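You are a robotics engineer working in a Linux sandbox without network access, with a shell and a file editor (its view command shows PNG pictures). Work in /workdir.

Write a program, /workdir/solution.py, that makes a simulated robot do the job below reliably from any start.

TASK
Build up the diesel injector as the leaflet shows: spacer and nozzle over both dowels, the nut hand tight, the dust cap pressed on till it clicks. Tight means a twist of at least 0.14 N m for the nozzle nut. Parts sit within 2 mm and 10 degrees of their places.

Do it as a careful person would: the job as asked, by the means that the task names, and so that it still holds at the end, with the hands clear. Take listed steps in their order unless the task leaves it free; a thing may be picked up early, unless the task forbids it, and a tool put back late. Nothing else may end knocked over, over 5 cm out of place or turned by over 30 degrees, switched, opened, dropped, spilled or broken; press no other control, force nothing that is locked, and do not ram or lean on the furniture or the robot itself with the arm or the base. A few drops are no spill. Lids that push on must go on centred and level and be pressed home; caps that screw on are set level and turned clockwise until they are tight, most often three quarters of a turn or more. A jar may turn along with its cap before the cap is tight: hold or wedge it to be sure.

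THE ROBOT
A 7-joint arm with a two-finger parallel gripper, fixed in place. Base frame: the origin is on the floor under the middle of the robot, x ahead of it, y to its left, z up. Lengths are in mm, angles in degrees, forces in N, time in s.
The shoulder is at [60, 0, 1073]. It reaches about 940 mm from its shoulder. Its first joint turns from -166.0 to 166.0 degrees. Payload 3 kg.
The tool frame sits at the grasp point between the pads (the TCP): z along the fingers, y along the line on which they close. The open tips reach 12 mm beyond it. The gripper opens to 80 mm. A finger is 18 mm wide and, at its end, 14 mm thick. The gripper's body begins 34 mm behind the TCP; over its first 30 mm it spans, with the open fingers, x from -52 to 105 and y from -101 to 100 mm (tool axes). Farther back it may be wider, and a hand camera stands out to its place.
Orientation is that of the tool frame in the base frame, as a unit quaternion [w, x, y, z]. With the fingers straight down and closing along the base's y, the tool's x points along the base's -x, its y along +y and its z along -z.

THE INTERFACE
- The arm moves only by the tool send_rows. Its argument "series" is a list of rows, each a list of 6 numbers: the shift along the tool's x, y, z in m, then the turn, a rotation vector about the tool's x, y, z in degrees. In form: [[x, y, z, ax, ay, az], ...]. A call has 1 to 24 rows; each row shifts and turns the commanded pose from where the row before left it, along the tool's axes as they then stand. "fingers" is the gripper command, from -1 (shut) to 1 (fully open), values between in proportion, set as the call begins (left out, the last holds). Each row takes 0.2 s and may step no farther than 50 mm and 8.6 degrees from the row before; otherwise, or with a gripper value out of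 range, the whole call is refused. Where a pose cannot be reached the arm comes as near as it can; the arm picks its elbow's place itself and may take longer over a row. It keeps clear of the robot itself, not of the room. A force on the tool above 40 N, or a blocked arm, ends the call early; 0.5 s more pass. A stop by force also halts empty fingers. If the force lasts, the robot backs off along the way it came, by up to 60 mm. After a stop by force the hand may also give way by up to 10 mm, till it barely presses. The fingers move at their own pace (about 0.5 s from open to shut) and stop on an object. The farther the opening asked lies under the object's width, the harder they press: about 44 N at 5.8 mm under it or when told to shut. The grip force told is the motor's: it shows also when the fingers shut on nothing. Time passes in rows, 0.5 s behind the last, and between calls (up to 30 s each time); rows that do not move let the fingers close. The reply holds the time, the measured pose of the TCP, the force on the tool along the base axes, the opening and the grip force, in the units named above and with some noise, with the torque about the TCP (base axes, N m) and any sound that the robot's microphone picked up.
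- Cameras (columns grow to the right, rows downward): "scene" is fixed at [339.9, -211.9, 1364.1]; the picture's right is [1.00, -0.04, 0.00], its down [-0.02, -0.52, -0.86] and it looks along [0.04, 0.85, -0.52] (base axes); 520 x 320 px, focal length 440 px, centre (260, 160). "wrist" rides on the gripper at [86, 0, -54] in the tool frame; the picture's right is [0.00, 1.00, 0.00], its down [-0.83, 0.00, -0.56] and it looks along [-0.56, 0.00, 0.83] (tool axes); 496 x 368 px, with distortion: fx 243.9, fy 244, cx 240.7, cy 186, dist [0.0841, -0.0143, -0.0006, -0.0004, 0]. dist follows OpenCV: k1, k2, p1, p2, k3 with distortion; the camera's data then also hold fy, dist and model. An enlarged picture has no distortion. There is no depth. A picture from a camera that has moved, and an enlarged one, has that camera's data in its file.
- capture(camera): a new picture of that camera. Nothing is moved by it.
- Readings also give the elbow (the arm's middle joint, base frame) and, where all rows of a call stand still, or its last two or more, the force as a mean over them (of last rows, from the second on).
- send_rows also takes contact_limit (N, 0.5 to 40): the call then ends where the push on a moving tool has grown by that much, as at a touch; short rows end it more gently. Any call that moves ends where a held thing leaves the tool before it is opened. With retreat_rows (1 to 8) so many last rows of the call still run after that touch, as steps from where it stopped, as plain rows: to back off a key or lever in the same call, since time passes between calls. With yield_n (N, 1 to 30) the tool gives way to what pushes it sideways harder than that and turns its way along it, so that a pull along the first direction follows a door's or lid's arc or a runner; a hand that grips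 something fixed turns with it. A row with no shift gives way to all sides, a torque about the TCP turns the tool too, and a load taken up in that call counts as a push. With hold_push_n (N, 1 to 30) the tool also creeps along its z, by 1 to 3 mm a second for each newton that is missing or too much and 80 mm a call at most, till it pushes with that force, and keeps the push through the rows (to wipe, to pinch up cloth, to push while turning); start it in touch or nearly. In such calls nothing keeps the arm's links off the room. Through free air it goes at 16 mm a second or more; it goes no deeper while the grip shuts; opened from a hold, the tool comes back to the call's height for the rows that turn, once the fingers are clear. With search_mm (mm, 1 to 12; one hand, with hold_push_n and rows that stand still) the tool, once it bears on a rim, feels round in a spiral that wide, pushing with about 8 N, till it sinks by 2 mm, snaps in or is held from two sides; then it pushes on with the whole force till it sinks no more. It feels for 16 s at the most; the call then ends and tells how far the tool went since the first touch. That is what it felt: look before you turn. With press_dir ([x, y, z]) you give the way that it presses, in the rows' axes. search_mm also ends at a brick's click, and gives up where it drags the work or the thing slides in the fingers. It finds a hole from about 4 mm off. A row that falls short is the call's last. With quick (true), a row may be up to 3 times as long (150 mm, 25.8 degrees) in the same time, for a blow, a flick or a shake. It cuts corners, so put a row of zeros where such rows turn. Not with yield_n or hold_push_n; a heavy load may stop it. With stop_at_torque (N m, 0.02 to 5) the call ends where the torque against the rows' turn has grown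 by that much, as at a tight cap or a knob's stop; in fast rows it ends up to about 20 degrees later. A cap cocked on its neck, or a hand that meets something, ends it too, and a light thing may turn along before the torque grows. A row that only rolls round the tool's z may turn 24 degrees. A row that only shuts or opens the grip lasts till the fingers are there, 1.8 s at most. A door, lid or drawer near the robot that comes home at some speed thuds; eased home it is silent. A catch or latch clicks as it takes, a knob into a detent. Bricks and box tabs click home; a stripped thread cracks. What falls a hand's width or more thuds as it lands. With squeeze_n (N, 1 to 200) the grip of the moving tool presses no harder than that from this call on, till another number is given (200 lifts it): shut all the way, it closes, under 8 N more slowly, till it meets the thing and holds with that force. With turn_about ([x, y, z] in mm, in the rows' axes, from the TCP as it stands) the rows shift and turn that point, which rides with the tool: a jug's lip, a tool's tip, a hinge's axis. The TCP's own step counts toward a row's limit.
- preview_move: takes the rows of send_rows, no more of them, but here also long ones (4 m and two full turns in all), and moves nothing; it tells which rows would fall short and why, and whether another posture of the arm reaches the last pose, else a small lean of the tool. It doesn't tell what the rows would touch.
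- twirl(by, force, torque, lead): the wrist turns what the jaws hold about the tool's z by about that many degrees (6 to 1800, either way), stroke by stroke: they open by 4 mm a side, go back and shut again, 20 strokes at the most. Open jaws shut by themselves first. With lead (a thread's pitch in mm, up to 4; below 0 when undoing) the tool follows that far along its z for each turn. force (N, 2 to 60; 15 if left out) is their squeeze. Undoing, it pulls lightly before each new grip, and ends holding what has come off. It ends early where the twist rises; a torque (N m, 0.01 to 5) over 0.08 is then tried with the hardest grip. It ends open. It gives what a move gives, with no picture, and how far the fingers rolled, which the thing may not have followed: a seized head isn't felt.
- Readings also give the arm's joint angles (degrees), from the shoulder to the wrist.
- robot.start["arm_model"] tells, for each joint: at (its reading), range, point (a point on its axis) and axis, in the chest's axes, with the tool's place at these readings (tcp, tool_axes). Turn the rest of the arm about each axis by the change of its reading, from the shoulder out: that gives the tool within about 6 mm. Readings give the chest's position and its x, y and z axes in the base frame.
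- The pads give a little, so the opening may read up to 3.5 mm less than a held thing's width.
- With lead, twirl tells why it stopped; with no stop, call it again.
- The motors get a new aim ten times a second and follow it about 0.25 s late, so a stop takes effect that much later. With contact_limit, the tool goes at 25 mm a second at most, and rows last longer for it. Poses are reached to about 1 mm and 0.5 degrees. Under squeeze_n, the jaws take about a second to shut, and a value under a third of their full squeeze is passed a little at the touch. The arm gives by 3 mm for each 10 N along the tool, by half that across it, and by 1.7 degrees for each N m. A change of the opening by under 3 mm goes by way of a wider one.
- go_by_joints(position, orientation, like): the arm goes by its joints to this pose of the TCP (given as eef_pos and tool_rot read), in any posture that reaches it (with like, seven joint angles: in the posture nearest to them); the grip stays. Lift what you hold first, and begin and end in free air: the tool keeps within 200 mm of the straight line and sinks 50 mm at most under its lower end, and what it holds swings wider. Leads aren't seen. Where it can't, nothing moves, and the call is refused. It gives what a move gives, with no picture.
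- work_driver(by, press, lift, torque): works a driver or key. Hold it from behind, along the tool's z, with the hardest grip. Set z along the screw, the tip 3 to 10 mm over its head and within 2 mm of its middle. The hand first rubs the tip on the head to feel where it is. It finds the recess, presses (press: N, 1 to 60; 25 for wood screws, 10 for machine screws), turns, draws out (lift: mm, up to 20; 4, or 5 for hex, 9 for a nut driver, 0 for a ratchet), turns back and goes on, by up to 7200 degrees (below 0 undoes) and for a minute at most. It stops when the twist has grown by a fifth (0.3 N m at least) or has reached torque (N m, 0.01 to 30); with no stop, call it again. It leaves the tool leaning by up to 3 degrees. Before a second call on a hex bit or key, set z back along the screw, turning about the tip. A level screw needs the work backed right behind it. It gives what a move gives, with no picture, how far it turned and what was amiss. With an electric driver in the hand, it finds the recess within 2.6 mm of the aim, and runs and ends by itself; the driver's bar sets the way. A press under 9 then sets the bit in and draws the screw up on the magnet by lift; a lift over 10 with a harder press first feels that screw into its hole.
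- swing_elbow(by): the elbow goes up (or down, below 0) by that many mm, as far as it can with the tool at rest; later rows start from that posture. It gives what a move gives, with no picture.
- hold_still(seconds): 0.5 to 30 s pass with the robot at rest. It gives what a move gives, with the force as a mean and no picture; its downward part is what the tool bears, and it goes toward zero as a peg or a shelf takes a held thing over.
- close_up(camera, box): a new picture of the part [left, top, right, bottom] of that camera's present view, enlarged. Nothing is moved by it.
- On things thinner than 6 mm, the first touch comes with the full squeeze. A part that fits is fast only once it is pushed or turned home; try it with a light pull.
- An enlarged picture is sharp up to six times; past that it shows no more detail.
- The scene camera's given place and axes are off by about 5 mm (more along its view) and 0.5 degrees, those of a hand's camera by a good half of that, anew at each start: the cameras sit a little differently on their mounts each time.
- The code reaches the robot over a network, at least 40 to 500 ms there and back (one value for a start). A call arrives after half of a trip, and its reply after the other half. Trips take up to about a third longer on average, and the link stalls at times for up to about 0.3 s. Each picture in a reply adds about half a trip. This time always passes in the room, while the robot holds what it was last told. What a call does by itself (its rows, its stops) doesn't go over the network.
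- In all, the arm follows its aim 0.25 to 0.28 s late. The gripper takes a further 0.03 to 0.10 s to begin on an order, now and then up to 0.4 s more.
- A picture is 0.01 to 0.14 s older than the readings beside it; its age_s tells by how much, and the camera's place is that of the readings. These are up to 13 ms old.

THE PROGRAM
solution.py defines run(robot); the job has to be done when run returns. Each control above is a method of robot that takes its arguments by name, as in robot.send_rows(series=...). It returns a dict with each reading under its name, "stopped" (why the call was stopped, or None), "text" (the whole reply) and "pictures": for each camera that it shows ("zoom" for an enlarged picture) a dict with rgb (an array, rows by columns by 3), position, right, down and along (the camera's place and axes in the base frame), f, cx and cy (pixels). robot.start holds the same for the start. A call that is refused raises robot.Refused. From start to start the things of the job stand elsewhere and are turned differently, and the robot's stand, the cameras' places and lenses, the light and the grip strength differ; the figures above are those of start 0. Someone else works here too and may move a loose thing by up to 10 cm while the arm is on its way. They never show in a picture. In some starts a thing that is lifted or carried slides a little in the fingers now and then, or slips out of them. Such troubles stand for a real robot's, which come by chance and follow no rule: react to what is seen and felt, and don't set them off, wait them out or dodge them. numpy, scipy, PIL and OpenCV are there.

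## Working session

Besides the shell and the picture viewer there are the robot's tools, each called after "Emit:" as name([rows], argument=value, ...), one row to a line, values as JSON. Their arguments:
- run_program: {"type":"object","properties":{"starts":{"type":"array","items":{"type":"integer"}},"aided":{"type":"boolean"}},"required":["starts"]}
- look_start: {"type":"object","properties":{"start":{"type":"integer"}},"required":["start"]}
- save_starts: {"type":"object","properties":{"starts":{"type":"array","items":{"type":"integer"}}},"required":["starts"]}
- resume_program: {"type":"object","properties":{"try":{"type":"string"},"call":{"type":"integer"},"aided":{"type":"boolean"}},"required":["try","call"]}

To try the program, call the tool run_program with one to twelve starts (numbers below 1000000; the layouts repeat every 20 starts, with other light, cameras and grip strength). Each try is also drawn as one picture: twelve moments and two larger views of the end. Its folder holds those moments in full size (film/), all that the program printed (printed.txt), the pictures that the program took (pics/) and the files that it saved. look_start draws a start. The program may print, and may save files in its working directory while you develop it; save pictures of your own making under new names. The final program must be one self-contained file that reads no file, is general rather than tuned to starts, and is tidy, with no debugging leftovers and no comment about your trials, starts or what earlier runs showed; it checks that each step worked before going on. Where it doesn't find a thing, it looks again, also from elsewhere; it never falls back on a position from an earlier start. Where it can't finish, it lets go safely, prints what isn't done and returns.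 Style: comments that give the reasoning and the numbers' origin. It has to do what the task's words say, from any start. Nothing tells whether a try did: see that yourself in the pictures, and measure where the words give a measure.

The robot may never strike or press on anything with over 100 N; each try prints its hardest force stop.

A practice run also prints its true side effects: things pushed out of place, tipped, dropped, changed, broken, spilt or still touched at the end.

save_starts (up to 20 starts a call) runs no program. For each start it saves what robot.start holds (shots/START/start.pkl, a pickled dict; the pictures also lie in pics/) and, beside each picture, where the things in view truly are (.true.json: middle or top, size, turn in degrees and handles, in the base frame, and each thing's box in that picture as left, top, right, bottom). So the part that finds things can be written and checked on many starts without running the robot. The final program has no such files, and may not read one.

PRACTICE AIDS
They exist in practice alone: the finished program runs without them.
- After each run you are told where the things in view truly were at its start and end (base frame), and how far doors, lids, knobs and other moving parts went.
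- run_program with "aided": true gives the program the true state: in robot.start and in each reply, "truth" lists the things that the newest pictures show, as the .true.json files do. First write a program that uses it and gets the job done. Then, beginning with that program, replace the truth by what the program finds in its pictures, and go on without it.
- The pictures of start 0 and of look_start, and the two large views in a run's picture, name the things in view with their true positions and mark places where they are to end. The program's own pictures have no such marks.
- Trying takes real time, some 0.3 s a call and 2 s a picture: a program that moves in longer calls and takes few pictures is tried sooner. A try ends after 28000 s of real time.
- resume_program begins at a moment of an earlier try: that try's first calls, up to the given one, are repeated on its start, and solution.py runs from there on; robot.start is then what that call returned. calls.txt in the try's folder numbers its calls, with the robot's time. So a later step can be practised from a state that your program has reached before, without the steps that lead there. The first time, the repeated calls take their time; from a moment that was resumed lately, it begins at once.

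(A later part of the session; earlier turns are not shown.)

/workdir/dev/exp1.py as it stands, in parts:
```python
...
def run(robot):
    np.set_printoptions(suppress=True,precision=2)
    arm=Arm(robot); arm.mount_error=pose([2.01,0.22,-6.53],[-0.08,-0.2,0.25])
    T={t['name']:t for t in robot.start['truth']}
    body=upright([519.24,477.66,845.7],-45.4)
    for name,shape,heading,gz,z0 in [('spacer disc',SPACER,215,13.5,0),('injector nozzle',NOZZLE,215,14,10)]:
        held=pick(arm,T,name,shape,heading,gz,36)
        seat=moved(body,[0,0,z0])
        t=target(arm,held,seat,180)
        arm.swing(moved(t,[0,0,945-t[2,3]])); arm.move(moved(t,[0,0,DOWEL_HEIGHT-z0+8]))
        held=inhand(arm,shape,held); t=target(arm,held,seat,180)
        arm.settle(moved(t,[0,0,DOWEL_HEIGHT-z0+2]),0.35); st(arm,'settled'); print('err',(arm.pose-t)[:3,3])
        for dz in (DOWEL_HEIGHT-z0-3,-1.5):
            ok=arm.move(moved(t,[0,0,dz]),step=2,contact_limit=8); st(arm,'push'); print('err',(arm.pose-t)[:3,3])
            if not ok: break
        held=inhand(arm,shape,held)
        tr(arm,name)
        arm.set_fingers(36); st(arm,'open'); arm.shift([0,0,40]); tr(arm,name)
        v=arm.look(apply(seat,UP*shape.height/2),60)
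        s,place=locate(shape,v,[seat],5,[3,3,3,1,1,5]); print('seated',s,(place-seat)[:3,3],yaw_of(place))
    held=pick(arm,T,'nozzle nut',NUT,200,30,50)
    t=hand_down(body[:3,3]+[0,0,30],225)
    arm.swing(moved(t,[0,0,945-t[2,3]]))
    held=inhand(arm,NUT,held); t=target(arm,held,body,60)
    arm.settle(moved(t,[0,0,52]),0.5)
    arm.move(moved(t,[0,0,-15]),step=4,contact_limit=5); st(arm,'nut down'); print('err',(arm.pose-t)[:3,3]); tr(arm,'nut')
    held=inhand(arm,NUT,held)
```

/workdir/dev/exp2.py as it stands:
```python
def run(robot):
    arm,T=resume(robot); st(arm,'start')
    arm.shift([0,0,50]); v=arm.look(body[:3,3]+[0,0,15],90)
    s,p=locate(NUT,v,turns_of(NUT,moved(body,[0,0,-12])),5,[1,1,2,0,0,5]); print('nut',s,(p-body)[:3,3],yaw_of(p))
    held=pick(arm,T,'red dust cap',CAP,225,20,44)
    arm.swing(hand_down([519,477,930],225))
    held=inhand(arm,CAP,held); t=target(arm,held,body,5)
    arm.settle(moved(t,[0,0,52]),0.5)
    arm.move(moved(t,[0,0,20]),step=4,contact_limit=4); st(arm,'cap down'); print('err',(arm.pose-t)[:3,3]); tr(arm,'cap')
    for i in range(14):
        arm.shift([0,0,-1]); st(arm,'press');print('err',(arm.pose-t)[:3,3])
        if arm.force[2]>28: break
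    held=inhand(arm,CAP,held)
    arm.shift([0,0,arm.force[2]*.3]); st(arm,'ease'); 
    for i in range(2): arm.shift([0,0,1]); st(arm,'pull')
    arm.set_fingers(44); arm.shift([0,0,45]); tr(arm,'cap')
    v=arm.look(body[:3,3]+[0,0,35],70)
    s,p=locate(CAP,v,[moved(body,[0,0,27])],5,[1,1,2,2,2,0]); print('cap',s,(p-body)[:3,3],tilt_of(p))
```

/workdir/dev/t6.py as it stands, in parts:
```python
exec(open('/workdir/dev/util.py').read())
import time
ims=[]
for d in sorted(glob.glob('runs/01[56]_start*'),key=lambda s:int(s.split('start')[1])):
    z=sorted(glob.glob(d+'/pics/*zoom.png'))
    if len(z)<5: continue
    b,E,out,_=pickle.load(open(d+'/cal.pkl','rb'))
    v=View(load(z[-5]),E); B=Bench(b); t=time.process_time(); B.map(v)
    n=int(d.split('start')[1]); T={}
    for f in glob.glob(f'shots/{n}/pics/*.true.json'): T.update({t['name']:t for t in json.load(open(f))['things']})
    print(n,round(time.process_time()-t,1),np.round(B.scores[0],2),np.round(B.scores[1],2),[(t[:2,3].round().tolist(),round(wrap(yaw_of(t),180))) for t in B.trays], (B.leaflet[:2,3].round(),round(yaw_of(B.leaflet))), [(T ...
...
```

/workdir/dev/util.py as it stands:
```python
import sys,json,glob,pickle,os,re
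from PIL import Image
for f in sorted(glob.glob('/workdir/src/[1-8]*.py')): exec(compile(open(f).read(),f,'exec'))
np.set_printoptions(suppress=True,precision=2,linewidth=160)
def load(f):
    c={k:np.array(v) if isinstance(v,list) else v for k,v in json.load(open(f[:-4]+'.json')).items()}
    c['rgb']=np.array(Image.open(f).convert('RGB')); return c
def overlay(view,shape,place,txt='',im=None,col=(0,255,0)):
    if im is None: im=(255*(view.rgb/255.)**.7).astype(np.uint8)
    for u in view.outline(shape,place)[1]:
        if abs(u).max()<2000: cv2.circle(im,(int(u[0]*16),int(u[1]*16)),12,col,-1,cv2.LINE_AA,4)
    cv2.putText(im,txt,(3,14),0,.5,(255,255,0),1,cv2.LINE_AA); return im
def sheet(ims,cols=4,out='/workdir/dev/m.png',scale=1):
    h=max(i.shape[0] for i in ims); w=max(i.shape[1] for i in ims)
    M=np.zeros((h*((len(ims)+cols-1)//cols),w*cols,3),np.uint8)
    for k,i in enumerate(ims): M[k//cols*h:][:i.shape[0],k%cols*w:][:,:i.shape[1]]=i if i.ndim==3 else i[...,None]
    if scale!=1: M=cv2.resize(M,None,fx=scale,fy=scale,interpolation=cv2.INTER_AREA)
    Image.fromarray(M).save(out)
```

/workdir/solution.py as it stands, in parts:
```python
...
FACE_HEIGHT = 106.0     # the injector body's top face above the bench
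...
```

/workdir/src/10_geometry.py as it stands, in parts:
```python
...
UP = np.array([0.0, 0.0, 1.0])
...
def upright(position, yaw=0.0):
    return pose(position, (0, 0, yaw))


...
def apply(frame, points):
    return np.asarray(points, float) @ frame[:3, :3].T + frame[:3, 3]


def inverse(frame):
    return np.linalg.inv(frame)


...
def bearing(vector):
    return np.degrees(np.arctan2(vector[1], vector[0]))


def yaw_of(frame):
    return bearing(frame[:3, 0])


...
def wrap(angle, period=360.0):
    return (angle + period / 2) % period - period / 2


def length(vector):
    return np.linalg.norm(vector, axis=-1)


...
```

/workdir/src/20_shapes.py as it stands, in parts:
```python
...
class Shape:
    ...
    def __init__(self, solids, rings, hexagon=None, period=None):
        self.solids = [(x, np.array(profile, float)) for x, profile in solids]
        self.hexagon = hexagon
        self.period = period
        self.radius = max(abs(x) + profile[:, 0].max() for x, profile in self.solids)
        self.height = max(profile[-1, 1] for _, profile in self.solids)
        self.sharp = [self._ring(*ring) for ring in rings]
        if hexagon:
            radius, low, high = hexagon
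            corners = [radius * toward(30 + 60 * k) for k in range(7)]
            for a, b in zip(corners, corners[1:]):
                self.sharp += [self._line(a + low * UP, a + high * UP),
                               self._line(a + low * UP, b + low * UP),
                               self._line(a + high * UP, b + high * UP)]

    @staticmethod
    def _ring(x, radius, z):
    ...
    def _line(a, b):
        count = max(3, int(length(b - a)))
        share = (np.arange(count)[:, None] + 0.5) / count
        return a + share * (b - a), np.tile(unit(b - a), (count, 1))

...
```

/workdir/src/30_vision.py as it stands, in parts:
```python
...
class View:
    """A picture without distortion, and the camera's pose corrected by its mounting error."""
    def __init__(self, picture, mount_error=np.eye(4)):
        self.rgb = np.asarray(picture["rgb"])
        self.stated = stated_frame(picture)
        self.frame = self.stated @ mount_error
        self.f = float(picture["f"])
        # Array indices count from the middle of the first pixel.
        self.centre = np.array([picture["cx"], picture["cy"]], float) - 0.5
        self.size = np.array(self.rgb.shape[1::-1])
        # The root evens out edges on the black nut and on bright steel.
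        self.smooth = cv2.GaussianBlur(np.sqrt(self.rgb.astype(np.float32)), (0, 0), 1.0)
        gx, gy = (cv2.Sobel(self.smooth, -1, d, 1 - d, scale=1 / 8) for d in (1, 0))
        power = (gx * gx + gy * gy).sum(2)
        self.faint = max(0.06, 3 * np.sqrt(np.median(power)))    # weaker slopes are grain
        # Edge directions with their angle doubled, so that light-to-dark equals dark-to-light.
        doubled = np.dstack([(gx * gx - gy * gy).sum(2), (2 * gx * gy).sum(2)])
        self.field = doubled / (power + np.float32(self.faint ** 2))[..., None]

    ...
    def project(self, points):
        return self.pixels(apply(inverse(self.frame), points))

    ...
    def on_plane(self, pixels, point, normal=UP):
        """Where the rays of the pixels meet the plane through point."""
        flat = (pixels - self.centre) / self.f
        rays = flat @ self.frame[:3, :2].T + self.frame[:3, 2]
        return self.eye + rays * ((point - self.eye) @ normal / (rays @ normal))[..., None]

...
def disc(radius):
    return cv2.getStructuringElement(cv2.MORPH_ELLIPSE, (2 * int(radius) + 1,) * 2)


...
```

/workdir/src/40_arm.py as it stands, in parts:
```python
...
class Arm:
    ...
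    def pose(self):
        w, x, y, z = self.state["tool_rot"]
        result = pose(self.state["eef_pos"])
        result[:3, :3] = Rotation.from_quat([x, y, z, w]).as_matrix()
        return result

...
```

View /workdir/dev/m.png

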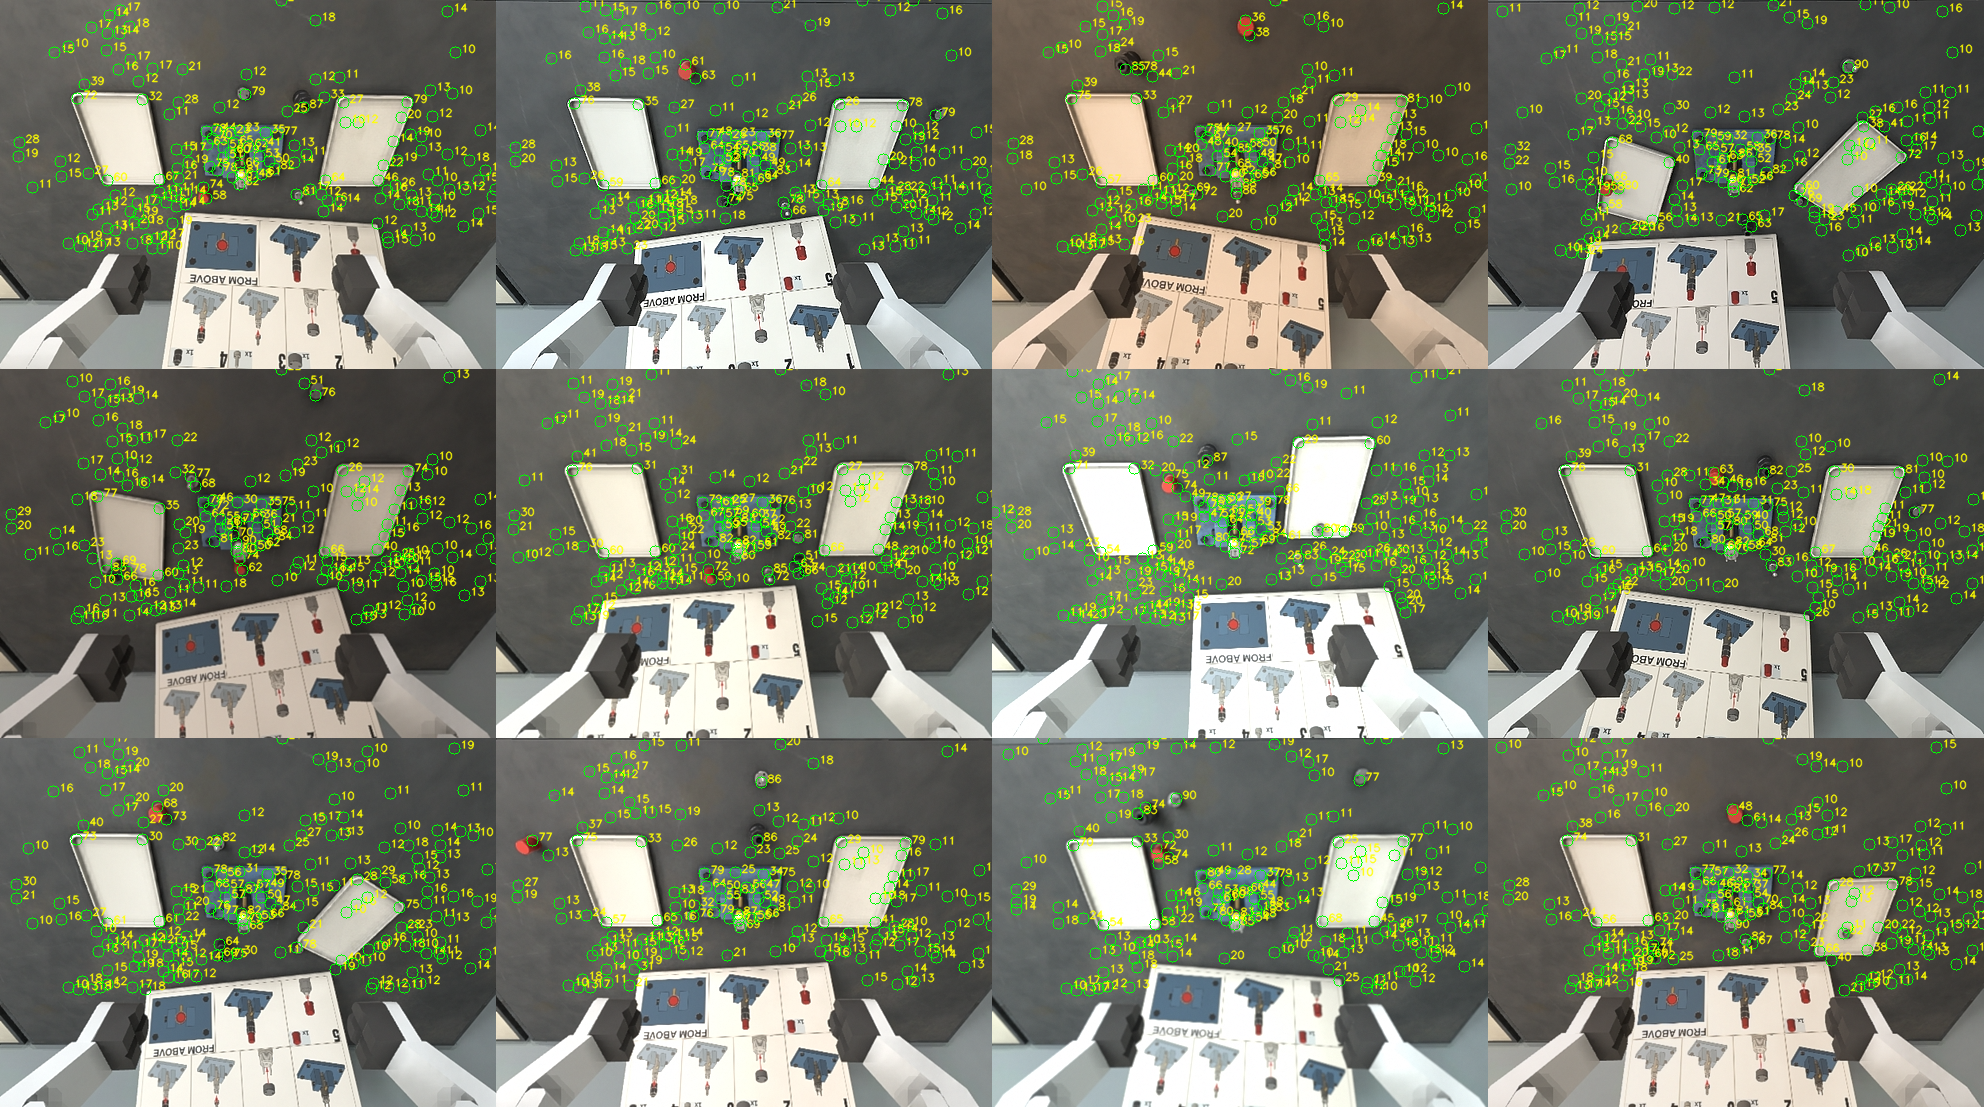

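```bash
cd /workdir && cat > src/60_bench.py <<'EOF'


# ---------------------------------------------------------------- the bench

TRAY = np.array([170.0, 120.0, 12.0])
TRAY_FLOOR = 4.0
LEAFLET = np.array([420.0, 297.0])      # an A3 sheet on a stand
LEAFLET_LEAN = 25.0                     # from upright, away from its front edge
PLAN_CELL = 2.0
PLAN_HALF = np.array([330.0, 560.0])    # how far from the injector the bench is searched


def grid(*spans, step=5.0):
    """Points that fill a box, a rectangle or a line, given as (low, high) along x, y and z."""
    axes = [np.linspace(low, high, int(np.ceil((high - low) / step)) + 1) for low, high in spans]
    return np.stack(np.meshgrid(*axes, indexing="ij"), -1).reshape(-1, 3)


def outside(size, points):
    """How far the points are outside a rectangle of this size around the origin."""
    return (np.abs(points[..., :2]) - size[:2] / 2).max(-1)


def tray_pattern(points):
    distance = outside(TRAY, points)
    return -np.sign(distance) * (-12 < distance) * (distance < 8)


def leaflet_pattern(points):
    distance = np.maximum(-points[..., 0], np.abs(points[..., 1]) - LEAFLET[0] / 2)
    return -np.sign(distance) * (np.abs(distance) < 8) * (points[..., 0] < 25)


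def hand_boxes(opening):
    """The hand as boxes that run back without end: (least x, most x, half width, front z)."""
    return np.array([
        (-10, 10, opening / 2 + 15, 12), (-11, 11, opening / 2 + 27, -12),      # fingers
        (-20, 20, 103, -34), (-30, 30, 103, -70), (-54, 0, 14, -47),            # body
        (0, 100, 14, -52), (0, 113, 14, -70), (0, 45, 9, -22),      # camera and its line of sight
        (-46, 46, 95, -115), (-140, 140, 130, -180)])                           # wrist


class Bench:
    """What stands on the bench around the injector.

    Its frame has the origin on the bench under the injector, x away from the robot and y along
    the fixture's plate.
    """

    def __init__(self, body):
        self.body = body
        away = bearing(body[:3, 3])
        self.frame = upright(body[:3, 3] - FACE_HEIGHT * UP,
                             away + wrap(yaw_of(body) + 90 - away, 180))
        self.height = self.frame[2, 3]
        self.trays = []
        self.leaflet = np.zeros((0, 3))     # points on its sheet
        self.loose = {}                     # where each loose part was last seen
        # The plate, the two jaws with their screw, and the body with all that goes on it.
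        x, y, z = PLATE[1] / 2, PLATE[0] / 2, PLATE[2]
        self.fixture = [apply(self.frame, points) for points in (
            grid((-x, x), (-y, y), (z, z)), grid((-21, 21), (-40, 40), (z, 66)),
            grid((-13, 13), (-13, 13), (66, FACE_HEIGHT + 54)))]

    def white_things(self, view, height, pattern, reach, yaws):
        """The poses at which a pattern of white (1) and dark (-1) lies at this height."""
        def cells(half):
            spans = [(-side, side) for side in PLAN_CELL * np.ceil(half / PLAN_CELL)]
            return grid(*spans, (height, height), step=PLAN_CELL).reshape(
                *np.int32(2 * np.ceil(half / PLAN_CELL) + 1), 3)

        grey = view.smooth.mean(2)
        dark, white = np.percentile(grey, (40, 92))     # most of the picture is dark bench
        level = np.float32(np.clip(6 * (grey - dark) / (white - dark) - 2.5, -1, 1))
        points = apply(self.frame, cells(PLAN_HALF))
        plan = cv2.remap(level, np.float32(view.project(points)), None, cv2.INTER_LINEAR)
        around = cells(np.array([reach, reach]))
        kernels = [np.float32(pattern(apply(upright(0, -yaw), around))) for yaw in yaws]
        scores = np.array([cv2.filter2D(plan, -1, kernel / np.abs(kernel).sum(),
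                                        borderType=cv2.BORDER_CONSTANT) for kernel in kernels])
        best = scores.max(0)
        peaks = np.argwhere((best > 0.55) & (best == cv2.dilate(best, np.ones((51, 51)))))
        return [upright(points[i, j] - height * UP, yaw_of(self.frame) + yaws[scores[:, i, j].argmax()])
                for i, j in sorted(peaks, key=lambda peak: -best[tuple(peak)])]

    def map(self, view):
        """Finds the trays and the leaflet in a picture of the whole bench."""
        self.trays = self.white_things(view, TRAY[2], tray_pattern, 116, np.arange(0, 180, 3))
        for edge in self.white_things(view, 0, leaflet_pattern, 220, np.arange(-30, 31, 1.5))[:1]:
            half = LEAFLET[0] / 2
            self.leaflet = apply(edge @ pose(turn=(0, LEAFLET_LEAN, 0)),
                                 grid((0, 0), (-half, half), (0, LEAFLET[1]), step=8))

    def floor(self, point):
        """The height of what a part at this point stands on."""
        if outside(PLATE[1::-1], apply(inverse(self.frame), point)) < 0:
            return self.height + PLATE[2]
        in_tray = any(outside(TRAY, apply(inverse(tray), point)) < 0 for tray in self.trays)
        return self.height + TRAY_FLOOR * in_tray

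    def obstacles(self, but=None):
        """Points on everything that stands on the bench, but for one part."""
        x, y, z = TRAY[0] / 2, TRAY[1] / 2, TRAY[2]
        rim = grid((-x, x), (-y, y), (z, z), step=3)
        rim = rim[outside(TRAY, rim) > -4]
        return np.vstack([*self.fixture, self.leaflet, *(apply(tray, rim) for tray in self.trays),
                          *(apply(place, part.shape.points)
                            for part, place in self.loose.items() if part is not but)])

    def clearances(self, tools, opening, but=None):
        """How far the hand is from hitting something at each of these poses."""
        low, high, half, front = hand_boxes(opening).T
        corners = np.c_[np.r_[low, high], np.zeros(2 * len(low)), np.r_[front, front]]
        over_bench = np.tile(front, 2) < 0      # the fingertips are meant to come near the bench
        points, result = self.obstacles(but), []
        for tool in tools:
            x, y, z = apply(inverse(tool), points[length(points - tool[:3, 3]) < 330]).T[..., None]
            gaps = np.max([low - x, x - high, np.abs(y) - half, z - front], 0)
            height = apply(tool, corners[over_bench])[:, 2].min() - self.height
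            result.append(min(gaps.min(initial=np.inf), height + 4))
        return np.array(result)

    def spots(self, view):
        """Where something small with edges all round lies, as (promise, point)."""
        def covered(points):
            mask = np.zeros(view.size[::-1], np.uint8)
            pixels = np.int32(np.clip(view.project(points), -1e4, 1e4))
            return cv2.dilate(cv2.fillConvexPoly(mask, cv2.convexHull(pixels), 1), disc(4)) > 0

        field = view.field * np.minimum(view.slope / (3 * view.faint), 1)[..., None] ** 2
        if len(self.leaflet):
            field[covered(self.leaflet)] = 0        # it has pictures of the parts
        sigma = 9 * view.f / length(view.on_plane(view.size / 2, self.height * UP) - view.eye)
        # Along a straight edge the directions add up; round a part they cancel.
        promise = (cv2.GaussianBlur(length(field), (0, 0), sigma)
                   - length(cv2.GaussianBlur(field, (0, 0), sigma)))
        fixture = np.any([covered(points) for points in self.fixture], 0)
        corners = [apply(tray, grid(*((-side / 2, side / 2) for side in TRAY[:2]), (12, 12), step=200))
                   for tray in self.trays]
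        for i, j in np.argwhere((promise > 0.15) & (promise == cv2.dilate(promise, disc(sigma)))):
            point = view.on_plane(np.array([j, i]), (self.height + 12) * UP)
            if outside(2 * PLAN_HALF, apply(inverse(self.frame), point)) < 0:
                clutter = fixture[i, j] or any(length(c - point).min() < 16 for c in corners)
                yield promise[i, j] * (0.3 if clutter else 1), point
EOF
python3 - <<'EOF'
s=open('/workdir/src/30_vision.py').read()
s=s.replace('''        power = (gx * gx + gy * gy).sum(2)
        self.faint = max(0.06, 3 * np.sqrt(np.median(power)))    # weaker slopes are grain
''','''        self.slope = np.sqrt((gx * gx + gy * gy).sum(2))
        self.faint = max(0.06, 3 * float(np.median(self.slope)))    # weaker slopes are grain
''').replace("self.field = doubled / (power + np.float32(self.faint ** 2))[..., None]","self.field = doubled / (self.slope ** 2 + self.faint ** 2)[..., None]")
open('/workdir/src/30_vision.py','w').write(s)
s=open('/workdir/src/20_shapes.py').read()
s=s.replace('''                               self._line(a + high * UP, b + high * UP)]
''','''                               self._line(a + high * UP, b + high * UP)]
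        self.points = np.vstack([points for points, _ in self.sharp])
''')
open('/workdir/src/20_shapes.py','w').write(s)
EOF
cat > dev/t7.py <<'EOF'
exec(open('/workdir/dev/util.py').read())
import time
ims=[]
for d in sorted(glob.glob('runs/01[56]_start*'),key=lambda s:int(s.split('start')[1])):
    z=sorted(glob.glob(d+'/pics/*zoom.png'))
    if len(z)<5: continue
    b,E,out,tool=pickle.load(open(d+'/cal.pkl','rb'))
    v=View(load(z[-5]),E)
    t=time.process_time(); B=Bench(b); B.map(v); t=time.process_time()-t
    n=int(d.split('start')[1]); T={}
    for f in glob.glob(f'shots/{n}/pics/*.true.json'): T.update({t['name']:t for t in json.load(open(f))['things']})
    S=sorted([s for f in z[-4:] for s in B.spots(View(load(f),E))],key=lambda s:-s[0])
    K=[]
    for s,p in S:
        q=apply(inverse(B.frame),p)
        if q[0]<215 and abs(q[1])<500 and all(length(p-k[1])>20 for k in K): K.append((s,p))
    res=[]
    for k in ('spacer disc','injector nozzle','nozzle nut','red dust cap'):
        c=v.on_plane(v.project(np.array(T[k]['centre'])),752*UP)
        dd=[length(p-c) for s,p in K]; i=int(np.argmin(dd)); res.append(f'#{i} s{K[i][0]:.2f} d{dd[i]:.0f}')
    print(n,round(t,1),len(B.trays),len(B.leaflet),len(K),res)
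    im=v.rgb.copy()
    for s,p in K:
        u=np.int32(v.project(p)); cv2.circle(im,tuple(map(int,u)),6,(0,255,0),1); cv2.putText(im,str(int(s*100)),(int(u[0])+6,int(u[1])),0,.35,(255,255,0),1,cv2.LINE_AA)
    ims.append(im)
sheet(ims[:8],4,scale=1)
EOF
python3 dev/t7.py
```

```text
0 3.1 2 2106 23 ['#2 s0.61 d5', '#3 s0.57 d11', '#0 s0.70 d8', '#4 s0.50 d13']
1 3.5 2 2106 23 ['#1 s0.55 d7', '#2 s0.47 d13', '#11 s0.17 d15', '#4 s0.43 d9']
2 3.0 2 2106 22 ['#1 s0.45 d8', '#3 s0.23 d18', '#0 s0.68 d10', '#2 s0.35 d4']
3 3.0 2 2106 23 ['#4 s0.49 d7', '#0 s0.77 d5', '#3 s0.51 d8', '#2 s0.51 d15']
4 3.4 2 2106 24 ['#1 s0.56 d7', '#3 s0.53 d2', '#4 s0.38 d15', '#9 s0.19 d14']
5 3.7 2 2106 25 ['#2 s0.56 d3', '#1 s0.63 d10', '#3 s0.51 d15', '#5 s0.41 d15']
6 3.5 2 2106 24 ['#3 s0.64 d4', '#1 s0.68 d3', '#0 s0.69 d4', '#5 s0.46 d12']
7 3.4 2 2106 22 ['#3 s0.53 d3', '#2 s0.57 d11', '#1 s0.64 d10', '#4 s0.50 d8']
8 3.2 2 2106 24 ['#12 s0.19 d9', '#1 s0.61 d2', '#2 s0.57 d16', '#4 s0.50 d7']
9 3.1 2 2106 21 ['#4 s0.48 d10', '#2 s0.65 d6', '#0 s0.68 d5', '#3 s0.51 d4']
11 2.9 2 2106 24 ['#2 s0.58 d9', '#0 s0.74 d6', '#1 s0.65 d7', '#3 s0.52 d8']
12 3.2 2 2106 23 ['#1 s0.59 d6', '#2 s0.55 d13', '#0 s0.60 d8', '#3 s0.43 d6']
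13 3.0 2 2106 25 ['#15 s0.15 d1', '#2 s0.54 d15', '#0 s0.66 d5', '#3 s0.48 d12']
14 3.1 2 2106 25 ['#2 s0.56 d7', '#0 s0.71 d12', '#1 s0.56 d7', '#4 s0.43 d7']
15 3.0 2 2106 24 ['#2 s0.58 d4', '#3 s0.57 d14', '#1 s0.62 d7', '#15 s0.13 d13']
16 3.6 2 2106 26 ['#4 s0.53 d5', '#3 s0.53 d16', '#1 s0.63 d11', '#6 s0.43 d10']
17 3.2 2 2106 25 ['#5 s0.48 d7', '#3 s0.60 d7', '#2 s0.64 d8', '#4 s0.52 d11']
18 3.1 2 2106 23 ['#1 s0.60 d4', '#2 s0.53 d2', '#0 s0.65 d2', '#3 s0.40 d8']
19 3.3 2 2106 24 ['#4 s0.56 d12', '#2 s0.63 d12', '#3 s0.61 d4', '#5 s0.49 d10']
```

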